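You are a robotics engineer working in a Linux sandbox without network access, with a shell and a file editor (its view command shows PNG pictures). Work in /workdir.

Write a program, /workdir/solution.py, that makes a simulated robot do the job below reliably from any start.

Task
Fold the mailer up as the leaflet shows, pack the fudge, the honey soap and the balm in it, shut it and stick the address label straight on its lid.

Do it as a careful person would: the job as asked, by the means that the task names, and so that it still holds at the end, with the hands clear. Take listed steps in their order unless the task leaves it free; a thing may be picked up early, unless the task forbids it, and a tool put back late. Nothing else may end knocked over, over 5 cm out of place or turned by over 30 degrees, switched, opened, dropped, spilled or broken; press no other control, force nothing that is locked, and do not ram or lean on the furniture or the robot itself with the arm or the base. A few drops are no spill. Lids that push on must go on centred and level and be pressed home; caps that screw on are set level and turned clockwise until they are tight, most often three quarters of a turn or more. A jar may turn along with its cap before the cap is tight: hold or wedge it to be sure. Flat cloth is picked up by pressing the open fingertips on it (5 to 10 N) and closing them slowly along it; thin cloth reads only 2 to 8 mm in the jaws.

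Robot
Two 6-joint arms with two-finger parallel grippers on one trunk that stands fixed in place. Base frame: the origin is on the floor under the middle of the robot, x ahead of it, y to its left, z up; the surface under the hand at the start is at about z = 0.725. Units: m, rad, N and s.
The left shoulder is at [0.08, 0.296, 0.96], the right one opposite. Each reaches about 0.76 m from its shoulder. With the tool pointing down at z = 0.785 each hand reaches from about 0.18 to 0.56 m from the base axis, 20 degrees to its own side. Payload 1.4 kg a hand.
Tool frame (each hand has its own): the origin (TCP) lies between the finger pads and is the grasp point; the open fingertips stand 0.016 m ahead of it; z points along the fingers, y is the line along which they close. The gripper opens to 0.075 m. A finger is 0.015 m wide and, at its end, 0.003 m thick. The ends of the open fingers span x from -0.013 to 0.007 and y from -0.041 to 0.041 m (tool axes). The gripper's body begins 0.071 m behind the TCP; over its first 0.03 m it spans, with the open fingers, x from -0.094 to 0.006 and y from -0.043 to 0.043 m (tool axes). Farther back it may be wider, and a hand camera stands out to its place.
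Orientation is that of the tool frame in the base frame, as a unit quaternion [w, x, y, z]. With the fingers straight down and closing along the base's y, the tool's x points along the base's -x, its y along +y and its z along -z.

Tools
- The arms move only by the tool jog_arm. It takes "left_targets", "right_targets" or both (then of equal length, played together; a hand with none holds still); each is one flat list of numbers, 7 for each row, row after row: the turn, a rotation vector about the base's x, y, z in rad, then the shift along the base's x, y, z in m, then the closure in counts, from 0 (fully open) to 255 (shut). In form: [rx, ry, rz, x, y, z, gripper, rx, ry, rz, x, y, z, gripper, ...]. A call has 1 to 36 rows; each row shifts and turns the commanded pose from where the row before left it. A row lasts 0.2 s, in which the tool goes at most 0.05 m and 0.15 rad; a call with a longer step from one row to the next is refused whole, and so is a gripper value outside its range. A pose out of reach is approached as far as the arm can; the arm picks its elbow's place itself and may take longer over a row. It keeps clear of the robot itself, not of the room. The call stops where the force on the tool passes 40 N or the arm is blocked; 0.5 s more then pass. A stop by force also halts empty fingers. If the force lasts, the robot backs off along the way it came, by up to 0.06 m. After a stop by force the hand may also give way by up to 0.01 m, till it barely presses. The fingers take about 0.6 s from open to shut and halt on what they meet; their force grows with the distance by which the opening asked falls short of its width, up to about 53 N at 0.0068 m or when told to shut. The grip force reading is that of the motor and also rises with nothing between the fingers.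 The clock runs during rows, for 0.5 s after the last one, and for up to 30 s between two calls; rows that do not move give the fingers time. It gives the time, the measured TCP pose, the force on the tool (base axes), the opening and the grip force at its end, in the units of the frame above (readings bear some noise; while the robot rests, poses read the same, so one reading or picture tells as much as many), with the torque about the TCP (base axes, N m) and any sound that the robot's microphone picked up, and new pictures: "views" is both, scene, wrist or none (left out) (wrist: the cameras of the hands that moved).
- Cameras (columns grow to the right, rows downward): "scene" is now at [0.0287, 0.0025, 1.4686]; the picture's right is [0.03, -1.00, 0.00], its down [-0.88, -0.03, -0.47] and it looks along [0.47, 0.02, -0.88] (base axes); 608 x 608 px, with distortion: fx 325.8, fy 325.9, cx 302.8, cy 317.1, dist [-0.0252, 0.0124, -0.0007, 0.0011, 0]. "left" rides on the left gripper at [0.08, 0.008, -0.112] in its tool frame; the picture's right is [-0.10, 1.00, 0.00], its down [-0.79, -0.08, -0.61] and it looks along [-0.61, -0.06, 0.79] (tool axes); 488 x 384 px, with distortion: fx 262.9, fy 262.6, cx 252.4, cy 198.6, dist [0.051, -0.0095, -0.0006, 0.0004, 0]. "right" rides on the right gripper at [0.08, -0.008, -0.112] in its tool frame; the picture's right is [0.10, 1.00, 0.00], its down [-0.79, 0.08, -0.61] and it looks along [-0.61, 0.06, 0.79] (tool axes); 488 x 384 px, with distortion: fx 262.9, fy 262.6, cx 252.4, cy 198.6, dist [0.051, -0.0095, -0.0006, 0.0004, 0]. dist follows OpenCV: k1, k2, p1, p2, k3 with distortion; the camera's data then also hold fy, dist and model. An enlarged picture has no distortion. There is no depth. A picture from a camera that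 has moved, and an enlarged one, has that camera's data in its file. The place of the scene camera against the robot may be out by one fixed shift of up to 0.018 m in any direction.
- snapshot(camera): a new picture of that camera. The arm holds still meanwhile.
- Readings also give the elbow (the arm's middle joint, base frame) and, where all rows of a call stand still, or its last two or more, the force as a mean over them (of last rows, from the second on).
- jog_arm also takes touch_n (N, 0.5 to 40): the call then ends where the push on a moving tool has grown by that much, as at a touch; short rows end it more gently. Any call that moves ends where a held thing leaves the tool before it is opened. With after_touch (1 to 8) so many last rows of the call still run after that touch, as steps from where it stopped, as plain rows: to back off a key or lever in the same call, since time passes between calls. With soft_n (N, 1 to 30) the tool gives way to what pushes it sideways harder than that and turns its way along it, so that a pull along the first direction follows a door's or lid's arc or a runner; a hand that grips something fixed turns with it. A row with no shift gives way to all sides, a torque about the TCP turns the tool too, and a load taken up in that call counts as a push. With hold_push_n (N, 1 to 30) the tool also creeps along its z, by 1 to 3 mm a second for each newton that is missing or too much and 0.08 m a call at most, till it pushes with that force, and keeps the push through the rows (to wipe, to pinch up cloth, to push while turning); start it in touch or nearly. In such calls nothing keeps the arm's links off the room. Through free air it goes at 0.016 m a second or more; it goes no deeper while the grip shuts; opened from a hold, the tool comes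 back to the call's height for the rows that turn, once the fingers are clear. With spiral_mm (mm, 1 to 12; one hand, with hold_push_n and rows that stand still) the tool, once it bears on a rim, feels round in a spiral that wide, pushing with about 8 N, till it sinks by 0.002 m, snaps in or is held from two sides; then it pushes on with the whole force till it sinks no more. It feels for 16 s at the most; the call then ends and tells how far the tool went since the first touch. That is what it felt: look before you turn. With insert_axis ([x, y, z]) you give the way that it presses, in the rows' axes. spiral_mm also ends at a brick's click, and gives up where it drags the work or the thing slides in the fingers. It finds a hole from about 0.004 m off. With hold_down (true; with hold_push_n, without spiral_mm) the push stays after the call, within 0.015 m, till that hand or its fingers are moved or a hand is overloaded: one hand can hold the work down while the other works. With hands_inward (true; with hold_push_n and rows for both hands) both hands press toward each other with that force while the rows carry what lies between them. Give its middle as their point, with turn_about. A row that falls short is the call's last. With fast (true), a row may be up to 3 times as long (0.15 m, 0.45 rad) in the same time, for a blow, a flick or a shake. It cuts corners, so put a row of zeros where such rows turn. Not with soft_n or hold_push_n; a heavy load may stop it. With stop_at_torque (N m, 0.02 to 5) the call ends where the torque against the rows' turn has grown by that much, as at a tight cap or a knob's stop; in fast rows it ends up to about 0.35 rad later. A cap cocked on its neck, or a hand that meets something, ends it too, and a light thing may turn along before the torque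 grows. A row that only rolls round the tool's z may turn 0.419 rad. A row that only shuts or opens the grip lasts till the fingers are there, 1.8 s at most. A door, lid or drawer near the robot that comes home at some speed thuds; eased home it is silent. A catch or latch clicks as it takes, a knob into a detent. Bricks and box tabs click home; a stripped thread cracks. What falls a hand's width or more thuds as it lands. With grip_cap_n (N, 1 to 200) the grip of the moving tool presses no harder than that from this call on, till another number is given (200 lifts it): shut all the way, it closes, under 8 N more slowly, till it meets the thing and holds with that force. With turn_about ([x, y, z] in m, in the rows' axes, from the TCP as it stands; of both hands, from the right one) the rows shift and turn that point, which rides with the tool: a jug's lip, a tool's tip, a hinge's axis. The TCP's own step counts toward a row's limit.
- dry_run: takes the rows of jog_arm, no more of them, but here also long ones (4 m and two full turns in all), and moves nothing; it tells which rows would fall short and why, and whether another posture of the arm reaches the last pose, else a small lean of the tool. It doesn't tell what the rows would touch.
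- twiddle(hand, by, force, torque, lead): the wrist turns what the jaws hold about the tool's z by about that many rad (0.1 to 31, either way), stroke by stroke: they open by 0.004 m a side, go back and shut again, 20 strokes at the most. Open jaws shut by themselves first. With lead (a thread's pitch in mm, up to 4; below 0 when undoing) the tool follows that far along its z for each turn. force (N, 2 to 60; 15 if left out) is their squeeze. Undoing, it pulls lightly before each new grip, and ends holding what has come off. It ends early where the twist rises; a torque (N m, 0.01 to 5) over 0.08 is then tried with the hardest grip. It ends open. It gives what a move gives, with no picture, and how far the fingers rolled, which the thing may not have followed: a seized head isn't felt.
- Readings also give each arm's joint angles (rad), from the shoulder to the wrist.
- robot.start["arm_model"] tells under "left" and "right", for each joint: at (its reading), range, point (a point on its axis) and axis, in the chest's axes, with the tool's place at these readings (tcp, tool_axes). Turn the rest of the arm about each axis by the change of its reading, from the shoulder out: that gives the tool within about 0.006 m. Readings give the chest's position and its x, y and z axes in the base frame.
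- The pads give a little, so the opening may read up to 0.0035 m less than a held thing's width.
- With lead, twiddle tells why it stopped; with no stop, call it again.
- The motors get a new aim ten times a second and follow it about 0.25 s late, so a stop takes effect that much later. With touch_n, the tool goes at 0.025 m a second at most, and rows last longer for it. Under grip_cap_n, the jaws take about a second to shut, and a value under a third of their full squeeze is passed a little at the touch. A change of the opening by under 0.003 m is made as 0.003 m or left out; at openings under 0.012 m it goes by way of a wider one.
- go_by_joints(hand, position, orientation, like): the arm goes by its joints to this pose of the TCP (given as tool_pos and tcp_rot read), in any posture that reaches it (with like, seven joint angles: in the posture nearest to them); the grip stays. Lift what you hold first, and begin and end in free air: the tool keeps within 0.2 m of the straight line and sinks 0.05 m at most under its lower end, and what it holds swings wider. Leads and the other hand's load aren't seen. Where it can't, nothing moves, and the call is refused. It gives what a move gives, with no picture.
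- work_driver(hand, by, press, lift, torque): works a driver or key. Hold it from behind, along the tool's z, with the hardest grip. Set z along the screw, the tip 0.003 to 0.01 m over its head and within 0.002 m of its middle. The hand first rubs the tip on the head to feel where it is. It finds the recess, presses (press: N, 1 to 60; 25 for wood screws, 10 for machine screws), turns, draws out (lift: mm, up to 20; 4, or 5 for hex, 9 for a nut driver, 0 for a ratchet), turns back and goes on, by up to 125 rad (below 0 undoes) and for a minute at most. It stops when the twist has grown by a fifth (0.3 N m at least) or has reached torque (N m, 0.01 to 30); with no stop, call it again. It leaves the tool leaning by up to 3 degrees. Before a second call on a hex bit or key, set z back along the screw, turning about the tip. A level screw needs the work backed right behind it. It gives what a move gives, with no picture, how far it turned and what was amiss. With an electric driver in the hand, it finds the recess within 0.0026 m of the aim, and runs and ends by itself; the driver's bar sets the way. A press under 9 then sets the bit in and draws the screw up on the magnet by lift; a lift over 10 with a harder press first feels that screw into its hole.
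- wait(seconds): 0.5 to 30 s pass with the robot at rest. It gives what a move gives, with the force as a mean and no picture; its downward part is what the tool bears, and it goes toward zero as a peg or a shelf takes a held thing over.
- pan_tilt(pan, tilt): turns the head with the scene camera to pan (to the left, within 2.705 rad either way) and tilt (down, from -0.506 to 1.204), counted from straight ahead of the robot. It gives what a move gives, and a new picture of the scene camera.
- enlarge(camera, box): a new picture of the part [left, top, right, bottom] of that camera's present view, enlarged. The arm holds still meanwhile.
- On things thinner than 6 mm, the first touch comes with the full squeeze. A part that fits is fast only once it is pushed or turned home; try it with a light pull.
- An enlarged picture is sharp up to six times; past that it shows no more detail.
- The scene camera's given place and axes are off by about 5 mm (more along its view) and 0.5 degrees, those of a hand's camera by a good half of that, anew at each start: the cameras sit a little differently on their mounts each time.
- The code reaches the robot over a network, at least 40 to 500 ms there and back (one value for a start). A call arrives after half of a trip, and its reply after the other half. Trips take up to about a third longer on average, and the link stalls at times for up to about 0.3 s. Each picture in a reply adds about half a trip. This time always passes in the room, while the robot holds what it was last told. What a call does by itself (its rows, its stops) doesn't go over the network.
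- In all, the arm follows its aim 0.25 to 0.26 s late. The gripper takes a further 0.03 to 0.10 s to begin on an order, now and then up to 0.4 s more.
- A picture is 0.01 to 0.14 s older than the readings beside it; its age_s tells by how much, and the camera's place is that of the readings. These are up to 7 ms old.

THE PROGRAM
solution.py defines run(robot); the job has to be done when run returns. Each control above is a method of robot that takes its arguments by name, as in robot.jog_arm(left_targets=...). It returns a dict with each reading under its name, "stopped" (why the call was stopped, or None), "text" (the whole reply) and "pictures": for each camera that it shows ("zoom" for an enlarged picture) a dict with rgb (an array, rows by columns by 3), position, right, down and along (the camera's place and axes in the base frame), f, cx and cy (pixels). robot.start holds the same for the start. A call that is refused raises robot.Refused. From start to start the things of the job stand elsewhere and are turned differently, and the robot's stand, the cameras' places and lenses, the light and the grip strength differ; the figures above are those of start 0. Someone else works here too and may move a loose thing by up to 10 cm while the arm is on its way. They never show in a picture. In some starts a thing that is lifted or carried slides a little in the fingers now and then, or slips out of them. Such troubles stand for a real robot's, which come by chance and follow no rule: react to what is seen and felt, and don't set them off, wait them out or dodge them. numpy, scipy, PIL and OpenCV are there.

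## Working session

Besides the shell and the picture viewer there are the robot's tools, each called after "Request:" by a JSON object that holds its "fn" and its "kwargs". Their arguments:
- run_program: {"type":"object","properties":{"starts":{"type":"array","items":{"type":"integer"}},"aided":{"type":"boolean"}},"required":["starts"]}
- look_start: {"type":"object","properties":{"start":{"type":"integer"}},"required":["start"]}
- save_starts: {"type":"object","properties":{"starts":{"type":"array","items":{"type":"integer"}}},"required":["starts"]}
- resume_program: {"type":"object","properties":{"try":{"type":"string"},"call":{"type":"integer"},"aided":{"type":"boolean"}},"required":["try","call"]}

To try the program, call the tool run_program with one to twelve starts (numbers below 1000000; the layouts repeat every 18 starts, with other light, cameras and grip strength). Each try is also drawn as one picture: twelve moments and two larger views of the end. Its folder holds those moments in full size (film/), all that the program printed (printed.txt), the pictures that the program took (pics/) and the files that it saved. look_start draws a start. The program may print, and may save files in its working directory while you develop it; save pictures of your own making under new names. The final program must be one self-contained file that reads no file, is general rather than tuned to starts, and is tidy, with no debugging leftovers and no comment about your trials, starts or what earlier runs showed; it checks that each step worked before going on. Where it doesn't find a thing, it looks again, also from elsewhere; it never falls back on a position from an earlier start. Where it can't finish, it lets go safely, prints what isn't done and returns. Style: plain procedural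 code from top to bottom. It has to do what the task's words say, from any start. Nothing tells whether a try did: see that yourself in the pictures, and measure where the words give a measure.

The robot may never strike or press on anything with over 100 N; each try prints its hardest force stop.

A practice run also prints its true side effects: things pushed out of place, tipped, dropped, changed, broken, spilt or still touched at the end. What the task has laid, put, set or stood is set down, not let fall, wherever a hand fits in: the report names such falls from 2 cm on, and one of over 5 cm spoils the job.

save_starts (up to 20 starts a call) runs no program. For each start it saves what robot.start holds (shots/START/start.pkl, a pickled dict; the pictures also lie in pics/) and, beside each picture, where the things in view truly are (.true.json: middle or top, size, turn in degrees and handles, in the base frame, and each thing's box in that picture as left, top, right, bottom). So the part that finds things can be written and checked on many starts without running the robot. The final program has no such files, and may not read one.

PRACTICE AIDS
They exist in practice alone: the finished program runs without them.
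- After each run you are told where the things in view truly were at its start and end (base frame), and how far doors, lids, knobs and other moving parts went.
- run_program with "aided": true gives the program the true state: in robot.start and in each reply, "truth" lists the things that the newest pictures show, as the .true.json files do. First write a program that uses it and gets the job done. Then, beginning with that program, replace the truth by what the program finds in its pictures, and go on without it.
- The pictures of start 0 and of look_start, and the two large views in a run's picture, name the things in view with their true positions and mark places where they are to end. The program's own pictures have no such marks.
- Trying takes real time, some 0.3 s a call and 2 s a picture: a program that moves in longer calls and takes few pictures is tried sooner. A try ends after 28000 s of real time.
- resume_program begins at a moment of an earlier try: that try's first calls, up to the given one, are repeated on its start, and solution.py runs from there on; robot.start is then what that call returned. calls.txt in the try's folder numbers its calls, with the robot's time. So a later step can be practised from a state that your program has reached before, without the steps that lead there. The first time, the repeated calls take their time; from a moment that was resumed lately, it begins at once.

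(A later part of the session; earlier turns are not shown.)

View /workdir/pics/m.png

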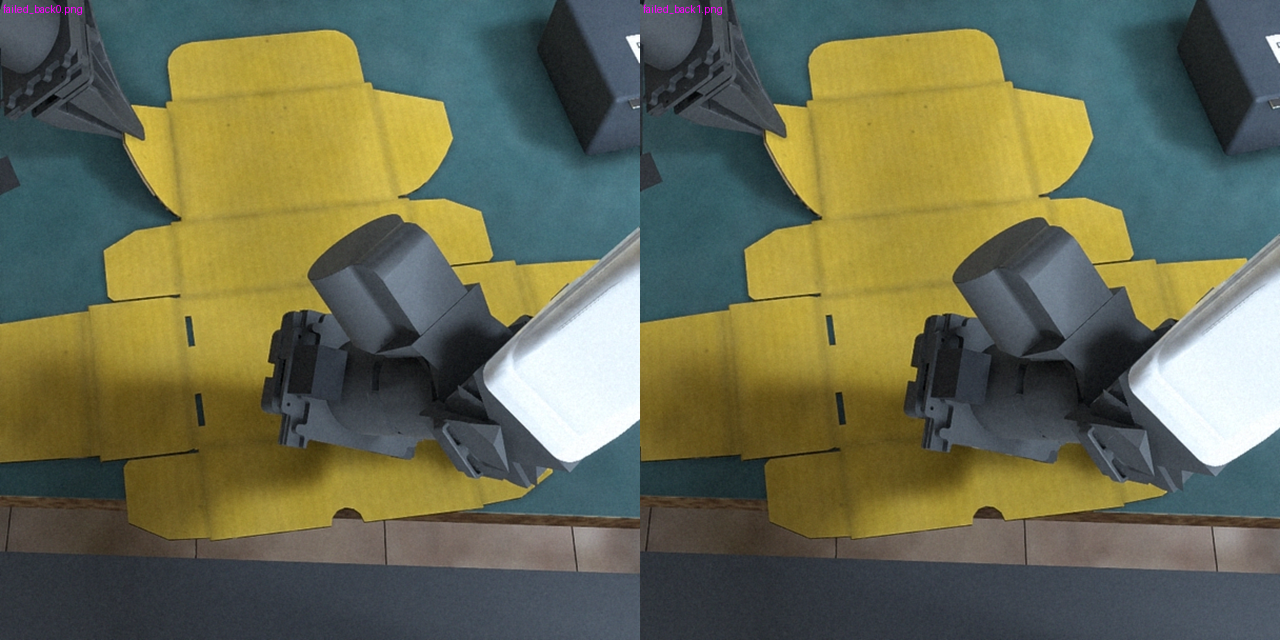

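```bash
cd /workdir && wc -l src/*.py && cat src/60_handling.py | cut -c1-170
```

```text
   132 src/10_base.py
   172 src/20_arm.py
    70 src/30_cam.py
    41 src/35_model.py
   113 src/40_blank.py
   143 src/45_track.py
    96 src/46_things.py
   225 src/48_route.py
    82 src/50_start.py
   218 src/60_handling.py
   368 src/70_fold.py
   218 src/78_pack.py
    57 src/80_shut.py
   152 src/90_label.py
   215 src/95_job.py
  2302 total


# ---------------------------------------------------------------- ways of handling card

FINGERS = np.array([(x, y * np.interp(h, (0, 15, 28, 42, 58), (3, 5, 8, 13, 19)), -h) for h in range(0, 60, 2) for y in (-1, 1)
                    for x in np.linspace(7, -4 - 0.97 * h, 8)])


def on(name, angle, point):
    """Where a point given on the flat blank lies in the mailer's frame, when its panel is folded by this angle."""
    return apply(panel_pose(name, {**S["angles"], name: angle}), point)


def from_side(side, p, behind, above, spin=0.0):
    """The hand reaching in to p from its own side, its wrist swung by these angles towards the lid and upwards."""
    sign = SIGN[side]
    return S["box"] @ hand(p, -sign * behind, 0, -sign * (90 - above)) @ turn(Z, sign * spin)


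def touching(name, angle, point, T):
    """The shut hand, turned as T, with its tips at a point of a folded panel and backed off till it only touches the outside."""
    panel = S["box"] @ panel_pose(name, {**S["angles"], name: angle})
    T = pose(T, apply(panel, (*point, CARD / 2)))
    p = apply(inv(panel) @ T, FINGERS)
    outline = PANELS[name][3].astype(np.float32)
    over = np.array([cv2.pointPolygonTest(outline, (float(u), float(v)), False) >= 0 for u, v, _ in p])
    return shift(-panel[:3, 2] * np.max(p[over, 2])) @ T


def reached(side, T):
    q, short = solve(S[side], T, joints(side))
    expect(short < 8, f"the {side} hand cannot reach {np.round(T[:3, 3])}")
    return q


def expect_grip(side, width, slack, what):
    if S["robot"]:
        expect(abs(opening(side) - width) < slack, f"the {side} hand does not hold the {what} (it is {opening(side):.1f} mm open)")


def lead(side, T, width=None, steady=False, **options):
    """Goes to a pose against a load, ahead of it by as much as the soft joints are now behind.

    With steady, the other hand, which holds the mailer, makes up for what it has given way.
    """
    other = OTHER[side]
    paths = {side: [(reached(side, T) + S[side]["aim"] - joints(side), S[side]["width"] if width is None else width)]}
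    if steady:
        paths[other] = [S[other]["aim"] + S["steady"]["joints"] - joints(other)]
    move(paths, **{"speed": 80, **options})


def relax(side, *path):
    """Takes the load off both hands after a steadied push."""
    move({side: path, OTHER[side]: [S["steady"]["aim"]] * len(path)}, speed=60)


def loaded(side, T, push, point=(0, 0, 0)):
    """Joint aims that make the soft arm rest at T while a point of the hand pushes with this force (N)."""
    q = reached(side, T)
    now, points, axes = chain(S[side], q)
    return q + np.cross(axes, (apply(now, point) - points) / 1e3) @ push / STIFFNESS


def bear_down(side, spot, load, aside=0.0):
    """From a place without load just above a spot, presses down on it with about this force, and with another aside."""
    if not S["robot"]:
        return go(side, spot)
    free = force(side)[2]
    go(side, loaded(side, up(-load / 12, spot), aside - 0.8 * load * Z), speed=40, settle=2)
    for _ in range(4):
        missing = load - (force(side)[2] - free)
        if abs(missing) < 1.5 + 0.1 * load:
            break
        go(side, up(-np.clip(missing / 4, -2, 3), aim(side)), speed=20, settle=2)


def hold(side, spot, load, aside=0.0):
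    """Presses the shut fingers on a spot of the mailer, which follows them as far as they slide."""
    travel({side: up(80, spot)}, 0.0)
    go(side, up(6, spot), settle=1)
    bear_down(side, spot, load, aside)
    S["box"] = shift((tip(side) - spot)[:3, 3] * (1, 1, 0)) @ S["box"]


def ease_off(*sides, rise=60):
    """Lets the arms' springs relax and lifts the hands."""
    move({side: [up(2, tip(side)), up(10, tip(side))] for side in sides}, speed=50)
    move({side: [up(rise, aim(side))] for side in sides}, speed=200)


def is_shut():
    return S["angles"].get("lid", 0.0) > 70


def drag(goal, spots):
    """Slides the mailer over the table under the fingertips, set down at these spots (u, v, yaw and pitch of a left hand)."""
    w = HEIGHT if is_shut() else CARD
    spots = {side: S["box"] @ hand((u, SIGN[side] * v, w), SIGN[side] * yaw, pitch) for side, (u, v, yaw, pitch) in spots.items()}
    travel({side: up(90, spot) for side, spot in spots.items()}, 0.0)
    move({side: [up(6, spot)] for side, spot in spots.items()}, settle=1)
    for side, spot in spots.items():
        bear_down(side, spot, 9)
    ends = {side: goal @ inv(S["box"]) @ tip(side) for side in spots}
    for _ in range(3 if S["robot"] else 1):
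        move({side: [shift((end - tip(side))[:3, 3] * (1, 1, 0)) @ aim(side)] for side, end in ends.items()}, speed=60, settle=1)
    ease_off(*spots)
    S["box"] = blend(S["box"], goal, 0.85)


def bring(goal):
    """Drags the mailer to a place, round whatever stands in its way."""
    def sweep(via):
        for A, B in ((S["box"], via), (via, goal)):
            for s in (0.2, 0.4, 0.6, 0.8):
                mind(blend(A, B, s))

    if is_shut():
        choices = list(itertools.product((0,), (70, 55), (-75, -90, -45), (30, 40, 20)))
    elif "front" in S["angles"]:
        choices = list(itertools.product((-5,), (175, 155, 200), (-90, -75), (14, 30)))
    elif S["angles"]:
        choices = list(itertools.product((-5,), (125, 175, 70), (-90, -75), (14, 0, 30)))
    else:
        choices = list(itertools.product((30, -30), (125, 175, 70), (0, -45, -90, 45), (14, 0, 30)))
    for _ in range(6):
        far, angle = gap(S["box"], goal)
        if far < 8 and angle < 3:
            return
        vias = [goal] + [via for via in (pose(goal, S["box"][:3, 3]), pose(S["box"], goal[:3, 3])) if angle > 8 and far > 20]
        via, spots = min(vias, key=lambda via: rehearse(lambda: sweep(via))[0] + 10 * (via is not goal)), {}
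        for side in SIDES:
            spots[side] = least_cramped(choices, lambda spot: drag(via, {**spots, side: spot}))
        print("  drag", spots, via is goal, rehearse(lambda: sweep(via))[0], rehearse(lambda: drag(via, spots))[0])  #D
        drag(via, spots)
        park(*SIDES)
        locate_mailer()
        show(); truth()  #D
    expect(gap(S["box"], goal)[0] < 15, "the mailer did not slide where it should")


def take_handle(side):
    """Pinches the raised front wall, stands it upright and holds the mailer down by it."""
    def grip(angle):
        return S["box"] @ turn(Y, angle - 90, (-56.5, 0, CARD / 2)) @ hand((-56.5, SIGN[side] * 38, 27), -SIGN[side] * 90, 33)

    G = grip(S["angles"]["front"])
    travel({side: up(40, G @ shift(0, 0, -45))}, 36.0)
    go(side, G @ shift(0, 0, -45), G, speed=100, settle=1)
    go(side, 0.0, settle=3, grip_cap_n=200)
    expect_grip(side, 4, 3, "front wall")
    go(side, grip(90), speed=40, settle=1)
    S["angles"]["front"] = 90.0
    bear_down(side, grip(90), 10)
    look_at_mailer()
    S["handle"] = inv(S["box"]) @ tip(side)
    st("handle", side); show()  #D


def pinch_side_wall(side, pitch):
    G = S["box"] @ hand((-33, SIGN[side] * 88.5, 42) if pitch > 20 else (-22, SIGN[side] * 88.5, 34), 0, pitch)
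    travel({side: up(100, G)}, 34.0)
    go(side, G, speed=100, settle=1)
    go(side, 0.0, settle=3, grip_cap_n=25)
    expect_grip(side, 9.5, 3.5, "side wall")
    return G


def take_side_wall(side, pitch):
    """Holds the mailer down by a finished side wall."""
    bear_down(side, pinch_side_wall(side, pitch), 12)
    look_at_mailer()
    S["handle"] = inv(S["box"]) @ tip(side)
    S["steady"] = {"joints": joints(side), "aim": S[side]["aim"]}
    st("wall", side); show()  #D


def leave_handle(side):
    go(side, tip(side), speed=40)
    go(side, 28.0, settle=1, grip_cap_n=200)
    go(side, aim(side) @ shift(0, 0, -70), speed=150)
    park(side)
    look_at_mailer()


def carry_tray(side, pitch, goal):
    G = pinch_side_wall(side, pitch)
    end = goal @ inv(S["box"]) @ G
    go(side, up(8, G), up(8, end), end, speed=80, settle=1)
    S["box"] = goal
    leave_handle(side)


def move_mailer(goal):
    """Carries the mailer by a finished side wall, or drags it if it has none or is shut."""
    ways = [(side, pitch) for side in SIDES if f"{side} inner" in S["firm"] for pitch in (30, 22 if "tuck" in S["firm"] else 8)]
    if not ways or is_shut():
        return bring(goal)
    for _ in range(2):
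        if max(gap(S["box"], goal)) > 5:
            carry_tray(*least_cramped(ways, lambda way: carry_tray(*way, goal)), goal)
            show(); truth()  #D


def retreat():
    """Lets go gently and takes both hands away. A good that is still held goes back where it came from."""
    if S["left"]["load"] and opening("left") > 40:
        go("left", pose(tip("left"), (*tip("left")[:2, 3], TABLE + 110)))
        travel({"left": up(40, S["picked"])})
        go("left", S["picked"], speed=60, settle=1)
    S["left"]["load"], S["right"]["load"] = [], []
    away = [side for side in SIDES if gap(tip(side), park_pose(side))[0] > 30]
    for side in away:
        go(side, tip(side), speed=40)
        go(side, min(OPEN, opening(side) + 18) if opening(side) > 1 else S[side]["width"], grip_cap_n=200, settle=1)
        q = solve(S[side], aim(side) @ shift(0, 0, -35))[0]
        go(side, q, solve(S[side], up(60, true_tip(S[side], q)), q)[0], speed=80)
    park(*SIDES)
```

```bash
cd /workdir && cat src/95_job.py | cut -c1-170; cat dev/e.sh; cat dev/build.py | cut -c1-170
```

```text
# ---------------------------------------------------------------- the job

def back_wall_steps():
    if S["angles"].get("back", 0) < 25:
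        if S["angles"].get("left wing", 0) < 28:
            bend_wing()
        lift_lid()
    else:
        hold_floor()
    raise_back_wall()


def fold_ears(side):
    for wall in ("front", "back"):
        if S["angles"].get(f"{side} {wall} ear", 0.0) < 70:
            fold_ear(side, wall)


def right_ear_steps():
    take_handle("left")
    fold_ears("right")
    park("right")
    leave_handle("left")


def left_side_steps():
    if "left inner" not in S["firm"]:
        take_handle("right")
        fold_ears("left")
        straighten_back_wall("left")
        fold_side("left")


def right_side_steps():
    if "right inner" not in S["firm"]:
        take_side_wall("left", 8)
        fold_side("right")
    S["firm"] |= {"front", "back"}
    S["angles"].update(front=90.0, back=90.0)


def tray_steps():
    raise_front_wall()
    right_ear_steps()
    left_side_steps()
    right_side_steps()


def tuck_steps():
    take_side_wall("left", 30)
    fold_tuck("right")
    leave_handle("left")


def wing_steps(side):
    take_side_wall(OTHER[side], 30)
    fold_wing(side)
    leave_handle(OTHER[side])


def lid_steps():
    hold_by_rim("left")
    shut_lid("right")


def label_steps():
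    lay_label(label_way()[0])
    press_label(label_spot())


def without_goods():
    return {name: points for name, points in S["things"].items() if name not in GOODS}


def arrange(steps, usual, most=600):
    """Takes the mailer to a good place for these steps, and the goods out of their way. Tells whether a place less cramped than most was found."""
    goal = best_place(steps, vec(*usual), things=without_goods())
    strain, busy = rehearse(steps, box=goal, things=without_goods())
    if strain > most:
        return False
    if not S["robot"]:
        S["box"] = goal
        mind(goal)
        return True
    way = np.vstack([mailer_points(blend(S["box"], goal, s), S["angles"]) for s in (0.25, 0.5, 0.75)])
    S["busy"] = np.vstack([np.c_[way, np.full(len(way), 10.0)], *busy])
    loose = sorted(set(GOODS) - S["inside"], key=lambda name: -S["seen"][name][1, 3])
    view = snapshot("scene") if loose else None
    for name in loose:
        if name not in S["things"] or (fit_thing(view, name, S["seen"][name], (2,))[0] < 0.4 and spot_thing(view, name) is not None):
            find(name)
    for name in loose:
        if min(out_of_the_way(S["things"][name])) < 12:
            set_aside(name)
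    if goal is not S["box"]:
        move_mailer(goal)
    return True


def arranged(steps, *usual):
    arrange(steps, usual)
    steps()


def get_ready():
    """Clears the room that the folding will take, drags the flat blank to where it begins, and looks at it anew if that is far off."""
    start = S["box"]
    S["later"] = np.vstack(rehearse(lambda: [step() for _, step in TRAY], things=without_goods(),
                                    angles={"back": 86.0, "lid": -28.0, "left wing": 28.0})[1])
    arrange(back_wall_steps, (315, -14, 3))
    if gap(start, S["box"])[0] > 60:
        for side in SIDES:
            calibrate(side, VIEWS[1::2])


def get_ready_to_pack():
    S["later"] = np.zeros((0, 4))
    arrange(over_tray, (392, 15, 0))


def fold_wing_of(side):
    arranged(lambda: wing_steps(side), *{"right": (356, 42, 0), "left": (368, -18, 0)}[side])


def shut():
    """Shuts the lid in a place where the label can be laid on it. A wing that has sprung open is folded anew first."""
    for side in SIDES:
        if S["angles"][f"{side} wing"] < 88 and S["angles"]["lid"] < 15:
            fold_wing_of(side)
    if not arrange(lambda: (lid_steps(), label_steps()), (368, -18, 0), most=40):
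        arrange(lid_steps, (368, -18, 0))
    lid_steps()


def stick_label():
    spot = label_on_lid() if S["tries"] else None
    if spot is None:
        if not S["way"] or opening("right") > 2:
            if rehearse(label_steps, box=S["box"])[0] > 40:
                arrange(label_steps, (410, 0, 5))
            take_label()
        locate_mailer(lid=3)
        lay_label(S["way"])
    press_label(label_spot() if spot is None else spot)
    locate_mailer(lid=3)
    spot = label_on_lid()
    expect(spot is not None, "the label is not on the lid")
    expect(S["angles"]["lid"] > 83, "the lid has opened")
    far, angle = gap(spot, label_spot())
    if far > 15 or angle > 6:
        print(f"The label sits {far:.0f} mm and {angle:.0f} degrees off its place.")


TRAY = [
    ("place the mailer for folding", lambda: arrange(tray_steps, (385, 11, 0), most=70)),
    ("raise the front wall", lambda: arranged(raise_front_wall, 385, 11, 0)),
    ("fold the right ears in", lambda: arranged(right_ear_steps, 385, 11, 0)),
    ("fold the left ears and side wall", lambda: arranged(left_side_steps, 395, 11, 0)),
    ("fold the right side wall", lambda: arranged(right_side_steps, 400, 11, 0)),
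]
JOB = [
    ("measure the left arm", lambda: calibrate("left", VIEWS)),
    ("measure the right arm", lambda: calibrate("right", VIEWS)),
    ("make room", get_ready),
    ("raise the back wall", lambda: arranged(back_wall_steps, 315, -14, 3)),
    *TRAY,
    ("place the mailer for packing", get_ready_to_pack),
    ("pack the fudge", lambda: pack("fudge")),
    ("pack the honey soap", lambda: pack("soap")),
    ("pack the balm", lambda: pack("balm")),
    ("fold the tuck flap", lambda: arranged(tuck_steps, 392, 12, 0)),
    ("fold the right wing", lambda: fold_wing_of("right")),
    ("fold the left wing", lambda: fold_wing_of("left")),
    ("shut the lid", shut),
    ("stick the label on", stick_label),
]


def take_stock():
    """Finds the mailer again after a step has failed, with any of its loose panels perhaps otherwise than thought."""
    loose = [name for name in ("back", "lid", "front", "tuck", "left wing", "right wing", "left outer", "right outer") if name not in S["firm"]]
    half_rolled = [side_wall(side, 52, 46, 50) for side in SIDES if f"{side} inner" not in S["firm"]]
    locate_mailer(*[{name: angle} for name in loose for angle in (0.1, 40.0, 80.0)], *half_rolled)


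def attempt(what, step):
    """Does a step; where it fails, lets go, takes stock and tries again."""
    for S["tries"] in range(4):
        try:
            if S["tries"]:
                retreat()
                take_stock()
                show("stock"); truth()  #D
            return step()
        except Exception as why:
            print(f"Could not {what}: {why}.")
            if not isinstance(why, (Failed, S["robot"].Refused)): say("CRASH", traceback.format_exc()[-600:])  #D
            say("FAILED", what, str(why)[:100]); truth(look=True); photo("failed_" + SHORTS[what] + str(S["tries"]))  #D
    raise Failed(what)


def run(robot):
    undone = list(JOB)
    try:
        begin(robot)
        while undone:
            attempt(*undone[0])
            del undone[0]
        print("The mailer is folded, packed, shut and labelled.")
    except Exception as why:
            retreat()
        print(f"Gave up ({why}). Not done: " + ", ".join(what for what, _ in undone) + ".")
#!/bin/bash
# e.sh < edits : runs an edit script
(echo "import sys; sys.path.insert(0,'/workdir/dev'); from ed import *"; cat) | python -
#!/usr/bin/env python3
"""build.py EXPERIMENT [RUN MARK]  -> solution.py"""
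import os,sys,glob,pickle,zlib,base64
src=''.join(open(f).read() for f in sorted(glob.glob('/workdir/src/*.py')))
FINAL=sys.argv[1]=='final'
if FINAL: src=''.join(l for l in src.splitlines(True) if not l.rstrip().endswith('#D'))
else: src+=open('/workdir/dev/devtools.py').read()
if len(sys.argv)>2:
    B=[]
    for run,mark in zip(sys.argv[2::2],sys.argv[3::2]):
        d=glob.glob(f'/workdir/runs/{run}*')[0]
        b=open(f'{d}/state_{mark}.pkl','rb').read();B.append(base64.b64encode(zlib.compress(b)));print('resume',d.split('/')[-1],'call',pickle.loads(b)[0])
    src+='STATE=%r\n'%B
if not FINAL: src+='V=%s\n'%os.environ.get('V','None')+open(f'/workdir/dev/{sys.argv[1]}.py').read()
compile(src,'s','exec')
open('/workdir/solution.py','w').write(src)
import symtable, builtins
def undefined(src):
    top=symtable.symtable(src,'s','exec'); known={s.get_name() for s in top.get_symbols() if s.is_assigned() or s.is_imported() or s.is_namespace()}|set(dir(builtins))|{'
    def walk(t):
        for s in t.get_symbols():
            if s.is_global() and s.is_referenced() and s.get_name() not in known: print('UNDEFINED',s.get_name(),'in',t.get_name())
        for c in t.get_children(): walk(c)
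    walk(top)
undefined(src)

if FINAL:
    import re
    for n in re.findall(r'^(?:def )?([A-Za-z_]+)(?:\(| =)',src,re.M):
        if n!='run' and len(re.findall(r'\b'+n+r'\b',src))<2: print('UNUSED',n)
```

```bash
cd /workdir && cat src/10_base.py src/20_arm.py | cut -c1-170
```

```text
"""Fold a roll-end mailer, pack it, shut it and label it.

Poses are 4x4 matrices. Lengths are in millimetres and angles in degrees, except at the robot's interface.
The mailer's frame lies under the middle of its floor: u towards the lid, v to the left, w up.
"""
import contextlib
import itertools
import re

import cv2
import numpy as np
from scipy.ndimage import map_coordinates
from scipy.spatial import cKDTree

SIDES = ("left", "right")
SIGN = {"left": 1, "right": -1}
OTHER = {"left": "right", "right": "left"}
TABLE = 725.0
TIP = 16.0
OPEN = 75.0
JOINTS = [0, 1, 3, 4, 5, 6]
STIFFNESS = np.array([500, 500, 350, 18, 13, 11.0])
X, Y, Z = np.eye(3)
S = {}


class Failed(Exception):
    """A step did not work."""


def expect(condition, complaint):
    if not condition:
        raise Failed(complaint)


# ---------------------------------------------------------------- geometry

def vec(*a):
    return np.array(a, float)


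def unit(v):
    v = np.asarray(v, float)
    return v / np.linalg.norm(v, axis=-1, keepdims=True)


def rodrigues(w):
    return cv2.Rodrigues(np.asarray(w, float))[0]


def rotvec(R):
    w = 0.5 * vec(R[2, 1] - R[1, 2], R[0, 2] - R[2, 0], R[1, 0] - R[0, 1])
    s, c = np.linalg.norm(w), 0.5 * (R[0, 0] + R[1, 1] + R[2, 2] - 1)
    if s < 1e-6:
        return w if c > 0 else cv2.Rodrigues(np.ascontiguousarray(R[:3, :3]))[0].ravel()
    return w * np.arctan2(s, c) / s


def pose(R=None, p=(0, 0, 0)):
    T = np.eye(4)
    if R is not None:
        T[:3, :3] = R[:3, :3]
    T[:3, 3] = p
    return T


def shift(*p):
    return pose(None, p if len(p) == 3 else p[0])


def turn(axis, degrees, about=(0, 0, 0)):
    R = rodrigues(unit(axis) * np.radians(degrees))
    return pose(R, about - R @ np.asarray(about, float))


def twist(x):
    return pose(rodrigues(x[:3]), x[3:6])


def inv(T):
    return pose(T[:3, :3].T, -T[:3, :3].T @ T[:3, 3])


def apply(T, points):
    return np.asarray(points, float) @ T[:3, :3].T + T[:3, 3]


def squared_up(R):
    u, _, vt = np.linalg.svd(np.asarray(R, float))
    return u @ vt


def blend(A, B, s):
    R = rodrigues(s * rotvec(B[:3, :3] @ A[:3, :3].T)) @ A[:3, :3]
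    return pose(R, A[:3, 3] + s * (B[:3, 3] - A[:3, 3]))


def gap(A, B):
    """Distance (mm) and angle (degrees) between two poses."""
    return np.linalg.norm(A[:3, 3] - B[:3, 3]), np.degrees(np.linalg.norm(rotvec(A[:3, :3] @ B[:3, :3].T)))


def heading(T):
    return np.degrees(np.arctan2(T[1, 0], T[0, 0]))


def wrap(degrees, period=360.0):
    return (degrees + period / 2) % period - period / 2


def hand(p, yaw=0.0, pitch=0.0, roll=0.0):
    """Pose of the fingertips at p. With no angles they point down and the hand's camera is on the -x side.

    yaw turns the hand about the vertical, pitch swings the tips away from the camera's side,
    roll swings them to the hand's left.
    """
    down = pose(np.diag([-1.0, 1.0, -1.0]))
    return shift(p) @ turn(Z, yaw) @ turn(Y, -pitch) @ turn(X, roll) @ down


def gauss_newton(residuals, x, steps, rounds=6):
    """Least squares with numeric derivatives; returns the solution and its normal matrix."""
    x = np.array(x, float)
    for _ in range(rounds):
        r = residuals(x)
        J = np.stack([(residuals(x + d) - r) / s for d, s in zip(np.diag(steps), steps)], 1)
        x -= np.linalg.solve(J.T @ J, J.T @ r)
    return x, J.T @ J


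def up(height, T):
    return shift(0, 0, height) @ T


# ---------------------------------------------------------------- arms

def read_arm(start, side):
    """Kinematic model of an arm. Its tool point is the middle of the fingertips."""
    m = start["arm_model"][side]
    chest = 1e3 * np.array(start["chest position"])
    tcp = pose(squared_up(np.array(m["tool_axes"]).T), 1e3 * np.array(m["tcp"]) + chest)
    arm = {"at": np.array(m["at"])[JOINTS], "range": np.array(m["range"])[JOINTS],
           "point": 1e3 * np.array(m["point"])[JOINTS] + chest, "axis": unit(np.array(m["axis"])[JOINTS]),
           "tip": tcp @ shift(0, 0, TIP), "error": np.zeros(18), "views": [], "width": OPEN, "lost": False, "load": []}
    arm["eye"] = inv(arm["tip"]) @ given_camera(start["pictures"][side])
    arm["aim"] = np.array(start[side + "_joint angles"])[JOINTS]
    arm["sent"] = read_tcp(start, side)
    return arm


def read_tcp(reply, side):
    w, *v = reply[side + "_tcp_rot"]
    n = np.linalg.norm(v)
    return pose(rodrigues(np.array(v) / n * 2 * np.arctan2(n, w)), 1e3 * np.array(reply[side + "_tool_pos"]))


def chain(arm, q):
    """Fingertip pose, joint points and joint axes of the nominal arm."""
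    R, t, points, axes = np.eye(3), np.zeros(3), [], []
    for point, axis, angle in zip(arm["point"], arm["axis"], q - arm["at"]):
        points.append(R @ point + t)
        axes.append(R @ axis)
        R = R @ rodrigues(axis * angle)
        t = points[-1] - R @ point
    return pose(R, t) @ arm["tip"], np.array(points), np.array(axes)


def mount(arm, error):
    return shift(arm["point"][0]) @ twist(error[6:12]) @ shift(-arm["point"][0])


def true_tip(arm, q, error=None):
    error = arm["error"] if error is None else error
    return mount(arm, error) @ chain(arm, q + error[:6])[0]


def true_eye(arm, q, error=None):
    error = arm["error"] if error is None else error
    return true_tip(arm, q, error) @ arm["eye"] @ twist(error[12:])


def solve(arm, T, q=None):
    """Joint readings that truly bring the fingertips to T, and how far (mm) they fall short."""
    offset = arm["error"][:6]
    goal = inv(mount(arm, arm["error"])) @ T
    q = np.array(arm["aim"] if q is None else q)
    low, high = arm["range"].T + [[0.02], [-0.02]]
    for _ in range(40):
        now, points, axes = chain(arm, q + offset)
        e = np.r_[goal[:3, 3] - now[:3, 3], 150 * rotvec(goal[:3, :3] @ now[:3, :3].T)]
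        if np.linalg.norm(e) < 0.02:
            break
        J = np.vstack([np.cross(axes, now[:3, 3] - points).T, 150 * axes.T])
        step = J.T @ np.linalg.solve(J @ J.T + 25 * np.eye(6), e)
        q = np.clip(q + step * min(1, 0.4 / np.abs(step).max()), low, high)
    return q, np.linalg.norm(e)


def joints(side):
    return np.array(S["reply"][side + "_joint angles"])[JOINTS] if S["robot"] else S[side]["aim"]


def tip(side):
    """Where the fingertips truly are."""
    return true_tip(S[side], joints(side))


def aim(side):
    """Where the fingertips were last told to be."""
    return true_tip(S[side], S[side]["aim"])


def lag(side):
    return gap(tip(side), aim(side))[0]


def opening(side):
    return 1e3 * S["reply"][side + "_gripper_width"]


def force(side):
    return np.array(S["reply"][side + "_contact_force"])


def posture(side, T):
    """Joint readings for a pose, in the arm's usual posture; None where it is out of reach."""
    q, short = solve(S[side], T, S[side]["at"])
    return q if short < 0.5 else None


def place_and_width(item, place, width):
    """A path's items are poses (reached in a straight line), joint readings, openings, or pairs of a place and an opening."""
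    return item if isinstance(item, tuple) else (place, item) if np.isscalar(item) else (item, width)


def waypoints(side, path, speed):
    """Cuts a path into rows of joint readings and opening, beginning with the present ones."""
    arm = S[side]
    T, width, q = aim(side), arm["width"], arm["aim"]
    rows = [np.r_[q, width]]
    for item in path:
        place, goal_width = place_and_width(item, T, width)
        by_joints, start = place.ndim == 1, q
        goal = true_tip(arm, place) if by_joints else place
        far, angle = gap(T, goal)
        if by_joints:
            passed = [true_tip(arm, start + s * (place - start)) for s in np.linspace(0, 1, 9)]
            far, angle = 8 * np.max([gap(A, B) for A, B in zip(passed, passed[1:])], 0)
        count = max(1, int(np.ceil(max(far / (0.2 * speed), angle / min(8.0, 0.2 * speed), abs(goal_width - width) / 25) - 1e-3)))
        for s in np.arange(1, count + 1) / count:
            q, short = (start + s * (place - start), 0) if by_joints else solve(arm, blend(T, goal, s), q)
            expect(short < 8, f"the {side} hand cannot reach {np.round(goal[:3, 3])}")
            rows.append(np.r_[q, width + (goal_width - width) * s])
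        T, width = goal, goal_width
    return np.array(rows)


def targets(side, rows):
    """The robot's relative rows for these joint readings and openings."""
    arm, flat = S[side], []
    for row in rows:
        T = chain(arm, row[:6])[0] @ shift(0, 0, -TIP)
        w, d = rotvec(T[:3, :3] @ arm["sent"][:3, :3].T), (T[:3, 3] - arm["sent"][:3, 3]) / 1e3
        w, d = w * min(1, 0.149 / (np.linalg.norm(w) + 1e-9)), d * min(1, 0.0498 / (np.linalg.norm(d) + 1e-9))
        arm["sent"] = pose(rodrigues(w) @ arm["sent"][:3, :3], arm["sent"][:3, 3] + 1e3 * d)
        arm["aim"], arm["width"] = row[:6], row[6]
        flat += [*map(float, w), *map(float, d), float(np.clip(255 * (1 - row[6] / OPEN), 0, 255))]
    return flat


def move(paths, speed=150.0, settle=0, **options):
    """Plays a path for one hand or both ({side: path}); the shorter one is stretched to end with the other.

    A call that is cut short leaves the robot's command where the hand is. Where that came only from easing a pinch, the rest is played on.
    """
    if not S["robot"]:
        return mime(paths)
    plans = {side: waypoints(side, paths.get(side, ()), speed) for side in SIDES}
    count = max(len(rows) for rows in plans.values()) - 1
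    shares = np.r_[np.arange(1, count + 1) / count, np.ones(settle)]
    plans = {side: np.stack([np.interp(shares, np.linspace(0, 1, len(rows)), column) for column in rows.T], 1) for side, rows in plans.items()}
    moving, first, stops = list(paths), 0, 0
    while (left := len(shares) - first) > 0:
        size = int(np.ceil(left / np.ceil(left / 36)))
        reply = S["reply"] = S["robot"].jog_arm(**options, **{side + "_targets": targets(side, plans[side][first:first + size]) for side in moving})
        S["clicks"] += reply["text"].count("click")
        if reply["stopped"]:
            row = re.search(r"row (\d+)", reply["stopped"])
            moving, size, stops = SIDES, int(row[1]) - 1 if row else size - 1, stops + 1
        if reply["stopped"] or any("out of reach" in key for key in reply):
            for side in moving:
                S[side].update(aim=joints(side), sent=chain(S[side], joints(side))[0] @ shift(0, 0, -TIP), lost=True)
        if reply["stopped"]:
            expect("left the tool" in reply["stopped"] and stops < 3 and not S["left"]["load"], reply["stopped"])
        first += size


def go(side, *path, **options):
    move({side: path}, **options)


def pause(seconds):
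    if S["robot"]:
        S["reply"] = S["robot"].wait(seconds=seconds)
```

```bash
cd /workdir && sed -n 1,140p src/70_fold.py | cut -c1-170; cat dev/a.py | cut -c1-170; cat dev/r.py | cut -c1-170
```

```text
# ---------------------------------------------------------------- folding

def wing_stroke():
    """The shut fingertips slide over the table against the left wing's edge, push on it and lift it."""
    def pusher(angle, w, push=0.0, short=0.0):
        a, before = np.radians((angle, start))
        T = S["box"] @ hand((186, 84 + short + 54 * np.cos(a), w + 54 * (np.sin(a) - np.sin(before))), 0, 5, -12)
        return loaded("left", T, -push * S["box"][:3, 1]) if push else T

    start = max(0.0, S["angles"].get("left wing", 0.0))
    travel({"left": pusher(start, 70, short=8)}, 0.0)
    go("left", pusher(start, 6, short=8), settle=1)
    bear_down("left", pusher(start, 0, short=8), 6)
    w = apply(inv(S["box"]), aim("left")[:3, 3])[2]
    go("left", *[pusher(start, w + rise, push) for push, rise in ((1, 3), (3.5, 3), (3.5, 3), (3.5, -1), (13, 0))], speed=25, settle=1)
    st("in", "left")  #D
    go("left", *[pusher(start, w + rise, 13) for rise in (2, 4, 6)],
       *[pusher(start + (72 - start) * s, w + 6, push) for s, push in zip(np.arange(1, 9) / 8, (13, 13, 13, 13, 10, 7, 5, 4))], speed=30)
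    pause(3)
    st("bent", "left")  #D
    go("left", pusher(50, w + 20, short=10), pusher(0, 110, short=30), speed=100)


def bend_wing():
    """Bends the left wing up from the flat blank, so that it can be pinched."""
    hold("right", S["box"] @ hand((160, -10, CARD), 40, 32), 25, 5 * S["box"][:3, 1])
    for _ in range(5):
        wing_stroke()
        S["angles"]["left wing"] = S["angles"].get("left wing", 0.0) + (20 if S["robot"] else 35)
        look_at_mailer(**{"left wing": 30})
        show()  #D
        if S["angles"]["left wing"] > 28:
            break
    ease_off("right")
    park(*SIDES)
    look_at_mailer()
    show(); truth()  #D
    expect(S["angles"]["left wing"] > 18, "the wing did not bend")


def hold_floor():
    hold("right", S["box"] @ hand((-32, -5, CARD), 82, 28, -19), 22)


def lift_lid():
    """Pinches the bent wing and swings lid and back wall up by it."""
    def grip(back, lid, wing):
        flat = hand((184, 116, CARD / 2), 0, 0, -90)
        return S["box"] @ panel_pose("left wing", {"back": back, "lid": lid, "left wing": wing}) @ flat

    wing = S["angles"]["left wing"]
    travel({"left": grip(0, 0, wing) @ shift(0, 0, -70)}, 22.0)
    go("left", grip(0, 0, wing), speed=100, settle=1)
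    st("around", "left", "right")  #D
    go("left", 0.0, settle=3, grip_cap_n=200)
    expect_grip("left", 4, 3, "wing")
    hold_floor()
    st("pinched", "left")  #D
    for angles in ((15, 0, wing), (35, 0, 35), (55, -5, 25), (72, -15, 18), (88, -27, 14)):
        lead("left", grip(*angles))
        st(angles, "left", "right")  #D
    pause(2)
    go("left", grip(70, -15, 15), grip(50, -5, 18), speed=100)
    go("left", 30.0, settle=1)
    go("left", aim("left") @ shift(0, 0, -50))
    S["angles"].update({"back": 48.0, "lid": -5.0, "left wing": 15.0})
    look_at_mailer({"back": 0.1, "lid": 0.1}, back=15, lid=10)
    show(); truth()  #D
    expect(S["angles"]["back"] > 25, "the back wall did not lift")


def raise_back_wall():
    """Pushes the half-raised back wall far over from outside, so that it springs back to about upright."""
    def pusher(angle, r, v, behind, above):
        return from_side("left", on("back", angle, (56.5 + r, v, -5)), behind, above)

    now = S["angles"]["back"] - 6
    travel({"left": pusher(now, 70, 152, 6, 22)}, 0.0)
    go("left", pusher(now, 70, 74, 12, 18), settle=1)
    st("behind", "left")  #D
    for angle, r, behind, above in ((70, 60, 12, 18), (88, 55, 10, 20), (102, 53, 10, 25), (114, 52, 10, 30), (126, 52, 8, 35),
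                                    (137, 52, 6, 38), (146, 52, 4, 40), (154, 52, 4, 42), (161, 52, 4, 44), (166, 52, 4, 44), (168, 52, 4, 44)):
        lead("left", pusher(angle, r, 74, behind, above))
        st(angle, "left")  #D
    pause(12)
    st("held", "left", "right")  #D
    go("left", *[pusher(angle, 53, v, 10, above) for angle, v, above in ((130, 74, 36), (110, 74, 30), (78, 74, 22), (70, 160, 26))], speed=80)
    st("out", "left", "right")  #D
    ease_off("right")
    go("left", up(100, aim("left")))
    park(*SIDES)
    S["angles"].update({"back": 86.0, "lid": -28.0, "left back ear": -25.0, "right back ear": -25.0})
    look_at_mailer({"back": 50.0, "lid": -10.0}, back=10, lid=20)
    show(); truth()  #D
    expect(S["angles"]["back"] > 72, "the back wall does not stand")


def raise_front_wall():
    """Rocks the mailer back by its lid, sets a fingertip under the front wall and pushes that far over."""
    def rocker(angle):
        a, b = apply(turn(Y, angle, (57, 0, 0)) @ panel_pose("lid", S["angles"]), [(119, 20, 4.5), (229, 20, 4.5)])
        return S["box"] @ hand(a + (b - a) * (126 - a[0]) / (b[0] - a[0]), -45, 30)

    def pusher(u, w, lean):
        return S["box"] @ hand((u, -25, w), 90, 10, -lean)

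    def pushing(angle):
        lean = np.interp(angle, (20, 70, 150), (22, 38, 56))
        face = np.radians(lean - 8)
        u, _, w = on("front", angle, (-103.5, 0, -3))
        if angle < 70:
            u, _, w = on("front", angle, (-118.7, 0, 0)) + 18 * vec(np.sin(face), 0, -np.cos(face)) - 4.5 * X
        return pusher(u, max(w, 5), lean)

    travel({"right": pusher(-140, 60, 12), "left": shift(-30, 0, 30) @ rocker(0)}, 0.0)
    go("left", rocker(-2), settle=1)
    for angle in (8, 16, 22, 27):
        lead("left", rocker(angle), speed=50, settle=1)
    mind(S["box"] @ turn(Y, 27, (57, 0, 0)))
    go("right", pusher(-135, 14, 15), pusher(-104, 8, 22), speed=80, settle=1)
    bear_down("right", pusher(-104, 0, 22), 5)
    st("under", "right", "left")  #D
    go("left", shift(-30, 0, 70) @ aim("left"), speed=60)
    spot = S["box"] @ hand((20, -15, CARD), -90, 22, -8)
    travel({"left": up(100, spot)})
    go("left", up(22, spot), up(12, spot), speed=80, settle=1)
    bear_down("left", spot, 22)
    S["angles"].update(front=20.0, back=S["angles"]["back"] - 8)
    look_at_mailer(front=15)
    st("held", "right", "left"); show()  #D
    for angle in (30, 42, 55, 72, 88, 102, 115, 127, 137, 145, 150):
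        lead("right", pushing(angle))
        st(angle, "right")  #D
    pause(6)
    go("right", pushing(120), pushing(90), pushing(72), shift(-15, 0, 80) @ pushing(72), speed=80)
    ease_off("left")
    park(*SIDES)
    S["angles"].update({"front": 82.0, "left front ear": -14.0, "right front ear": -14.0})
def run(robot):
    robot = Counting(robot, 0)
    robot.truth.update({t["name"]: t for t in robot.start.get("truth", [])})
    begin(robot)
    drive(None, *(V or ()))
def run(robot):
    restore(robot)
    drive(S["at"], *(V or ())[:2])
```

```bash
cd /workdir && ls runs | tail -14; grep -n "stop\|pinched\|FAILED\|around" runs/147_start65/log.txt | cut -c1-260 | head -20; sed -n 112,126p runs/147_start65/calls.txt | cut -c1-260; grep -h "^pinched\|pinched" runs/147_*/log.txt | cut -c1-200
```

```text
145_start54
146_start54
147_start54
147_start55
147_start61
147_start62
147_start65
147_start66
147_start67
147_start68
147_start69
147_start70
147_start71
147_start72
34:   around L [183.  105.1  27.9] aim[184.  105.2  26.3] F[-2.2  1.6  0.3] w22.0 R [-108.3 -401.9  253.8] aim[-112.1 -402.8  255. ] F[ 1.3 -0.7  0. ] w0.0 T 116  box[336, -63, 727],-81,0 Lw=44
35:   [stop] 120 stopped in row 8 (right hand): the force on the tool passed its limit at 50 N (the readings are from after the stop); the commanded pose is now the me
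36:Could not raise the back wall: stopped in row 8 (right hand): the force on the tool passed its limit at 50 N (the readings are from after the stop); the commanded pose is now the measured one.
41:   around L [186.1 105.2  27.8] aim[184.  105.3  26.3] F[ 1.4 -0.5  1.5] w20.2 R [-111.9 -401.5  254.2] aim[-112.1 -402.2  255. ] F[ 0.3 -0.7 -1.4] w0.0 T 136  box[336, -64, 727],-81,0 Lw=44
42:   [stop] 140 stopped in row 8 (right hand): the force on the tool passed its limit at 44 N (the readings are from after the stop); the commanded pose is now the me
43:Could not raise the back wall: stopped in row 8 (right hand): the force on the tool passed its limit at 44 N (the readings are from after the stop); the commanded pose is now the measured one.
48:   around L [182.4 104.1  26.9] aim[184.  105.3  26.2] F[-1.9  1.4  1.9] w20.2 R [-113.  -401.6  255.3] aim[-113.7 -402.1  255. ] F[-0.3 -1.1 -1.2] w0.0 T 156  box[338, -63, 727],-81,0 Lw=44
49:   pinched L [189.7 106.6  25.6] aim[190.3 107.4  26.2] F[1.1 0.3 1.9] w2.1 T 163  box[339, -64, 726],-81,0 Lw=46
134:   [stop] 346 stopped in row 2 (left hand): the held thing left the tool; the commanded pose is now the measured one
135:   [stop] 347 stopped in row 1 (left hand): the held thing left the tool; the commanded pose is now the measured one
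179:   [stop] 406 stopped in row 2 (right hand): the held thing left the tool; the commanded pose is now the measured one
243:   around R [118.5 -47.1 191.8] aim[120.2 -48.  190.5] F[ 0.4 -0.1  1.5] w60.3 T 510  box[419, -9, 726],-85,0 F=90 Lbe=90 Lfe=90 Li=88 Lw=30 Lo=90 Lt=92 L=-27 T=-1
244:   pinched R [115.2 -46.7 190.6] aim[120.2 -48.  190.5] F[-2.6 -1.1  0.1] w2.7 T 511  box[420, -9, 726],-85,0 F=90 Lbe=90 Lfe=90 Li=88 Lw=30 Lo=90 Lt=92 L=-32 T=46
327:   LAB 632 around [-0.5  0.8  1.1] 31.4 (array([ 178.9, -356.1,   75.5]), 18, 0, [0.799, 0.801])
112 220.5 s jog_arm
113 224.6 s jog_arm
114 224.8 s enlarge
115 228.7 s jog_arm
116 230.5 s jog_arm
117 232.3 s jog_arm
118 236.1 s jog_arm
119 237.7 s jog_arm
120 239.9 s jog_arm
121 240.1 s enlarge
122 240.5 s enlarge
123 241.7 s jog_arm
124 243.1 s jog_arm
125 245.3 s jog_arm
126 246.2 s jog_arm
   pinched L [192.4 111.7  25.9] aim[192.7 112.9  26. ] F[ 1.8 -0.4  0.6] w2.1 T 171  box[331, -14, 726],-87,0 Lw=46
   pinched R [113.3 -47.5 191.4] aim[116.6 -48.  192.2] F[3.5 1.2 2.9] w2.8 T 532  box[412, 30, 726],-83,0 F=90 Lbe=90 Lfe=90 Li=90 Lw=31 Lo=90 Lt=91 L=-31 Rw=-1 T=44
   pinched L [187.  110.4  27.3] aim[186.9 110.1  26.2] F[-0.9  1.   1.1] w2.2 T 139  box[315, -17, 726],-90,0 Lw=47
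   pinched R [103.  -48.3 198.1] aim[105.7 -48.  196.8] F[ 1.1 -0.6  4.1] w4.3 T 526  box[409, 98, 726],-87,0 F=89 Lbe=90 Lfe=90 Li=91 Lw=31 Lo=90 Lt=89 L=-25 Rw=-1 T=34
   pinched L [191.8 110.3  28. ] aim[190.8 110.4  25.9] F[-3.3  1.5  2.4] w2.1 T 115  box[318, -15, 726],-88,0 Lw=46
   pinched R [111.9 -48.9 193.9] aim[117. -48. 192.] F[-4.1 -0.7  1.8] w3.2 T 457  box[422, -11, 726],-86,0 F=89 Lbe=90 Lfe=90 Li=88 Lw=30 Lo=90 Lt=93 L=-29 Rw=-1 T=41
   pinched L [191.7 112.9  25.1] aim[189.5 112.9  24.7] F[-0.1  0.4  1.2] w2.1 T 165  box[336, -18, 726],-90,0 Lw=43
   pinched R [117.7 -47.4 192.6] aim[120.1 -48.  190.5] F[2.5 1.4 3.3] w4.2 T 532  box[427, 95, 726],-87,0 F=90 Lbe=90 Lfe=90 Li=89 Lw=30 Lo=90 Lt=91 L=-34 T=43
   pinched L [189.7 106.6  25.6] aim[190.3 107.4  26.2] F[1.1 0.3 1.9] w2.1 T 163  box[339, -64, 726],-81,0 Lw=46
   pinched R [115.2 -46.7 190.6] aim[120.2 -48.  190.5] F[-2.6 -1.1  0.1] w2.7 T 511  box[420, -9, 726],-85,0 F=90 Lbe=90 Lfe=90 Li=88 Lw=30 Lo=90 Lt=92 L=-32 T=46
   pinched L [188.6 110.9  29.1] aim[190.1 110.1  26. ] F[-0.5  0.1  0.3] w2.2 T 111  box[326, -2, 726],-81,0 Lw=46
   pinched R [117.3 -46.3 190.3] aim[120.5 -48.  190.3] F[ 1.6 -0.5  3.5] w3.1 T 475  box[430, 68, 726],-88,0 B=88 F=89 Lbe=90 Lfe=90 Li=90 Lo=90 Lt=91 L=-32 Rw=-1 T=45
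   pinched L [189.7 110.5  27.4] aim[189.  112.1  26.3] F[-2.3  0.5  1.2] w2.0 T 153  box[322, -17, 726],-85,0 Lw=47
   pinched R [115.8 -46.9 193.8] aim[118.8 -48.  191.2] F[1.4 0.4 2.8] w3.5 T 506  box[423, 8, 726],-88,0 F=90 Lbe=90 Lfe=90 Li=88 Lw=31 Lo=90 Lt=92 L=-33 Rw=-1 T=44
   pinched L [189.4 109.3  27. ] aim[189.2 110.5  26. ] F[2.  0.1 0. ] w2.1 T 162  box[331, -22, 726],-87,0 Lw=46
   pinched R [111.4 -45.4 191.2] aim[117.7 -48.  191.7] F[-3.8 -1.9  1.2] w2.7 T 521  box[442, 1, 726],-88,0 F=89 Lbe=90 Lfe=90 Li=88 Lw=31 Lo=90 Lt=92 L=-31 T=44
   pinched L [185.9 107.6  27.1] aim[186.5 108.   25.4] F[-1.2  0.1  1.2] w2.1 T 191  box[315, 30, 726],-91,0 Lw=44
   pinched R [116.8 -43.  190.4] aim[120.  -48.  190.6] F[-3.4 -1.2  1.7] w3.0 T 653  box[432, 36, 726],-88,0 F=90 Lbe=90 Lfe=90 Li=90 Lw=29 Lo=90 Lt=90 L=-33 Rw=-1 T=45
   pinched L [188.7 106.2  27.8] aim[188.  106.8  25.9] F[-2.   0.7  0.6] w2.0 T 144  box[333, -18, 726],-91,0 B=1 Lw=46 L=-1
   pinched R [117.6 -46.1 193.2] aim[120.3 -48.  190.4] F[0.4 0.3 3.2] w5.0 T 502  box[445, 14, 726],-84,0 F=89 Lbe=90 Lfe=90 Li=89 Lw=30 Lo=90 Lt=92 L=-31 Rw=-1 T=39
   pinched L [188.5 107.   25.3] aim[187.5 109.1  26. ] F[-1.1  0.2  0.4] w2.1 T 140  box[317, -17, 726],-88,0 Lw=46
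   pinched L [189.8 116.8  21. ] aim[191.2 116.9  17.9] F[-1.9 -0.2  1.6] w2.2 T 153  box[328, -16, 726],-87,0 B=1 Lw=29 L=-1
   pinched R [113.  -46.5 193.8] aim[116.4 -48.  192.3] F[-2.3 -1.2  2.9] w2.9 T 538  box[424, 41, 726],-88,0 B=88 F=89 Lbe=90 Lfe=90 Li=89 Lo=90 Lt=91 L=-32 Rw=-1 T=45
```

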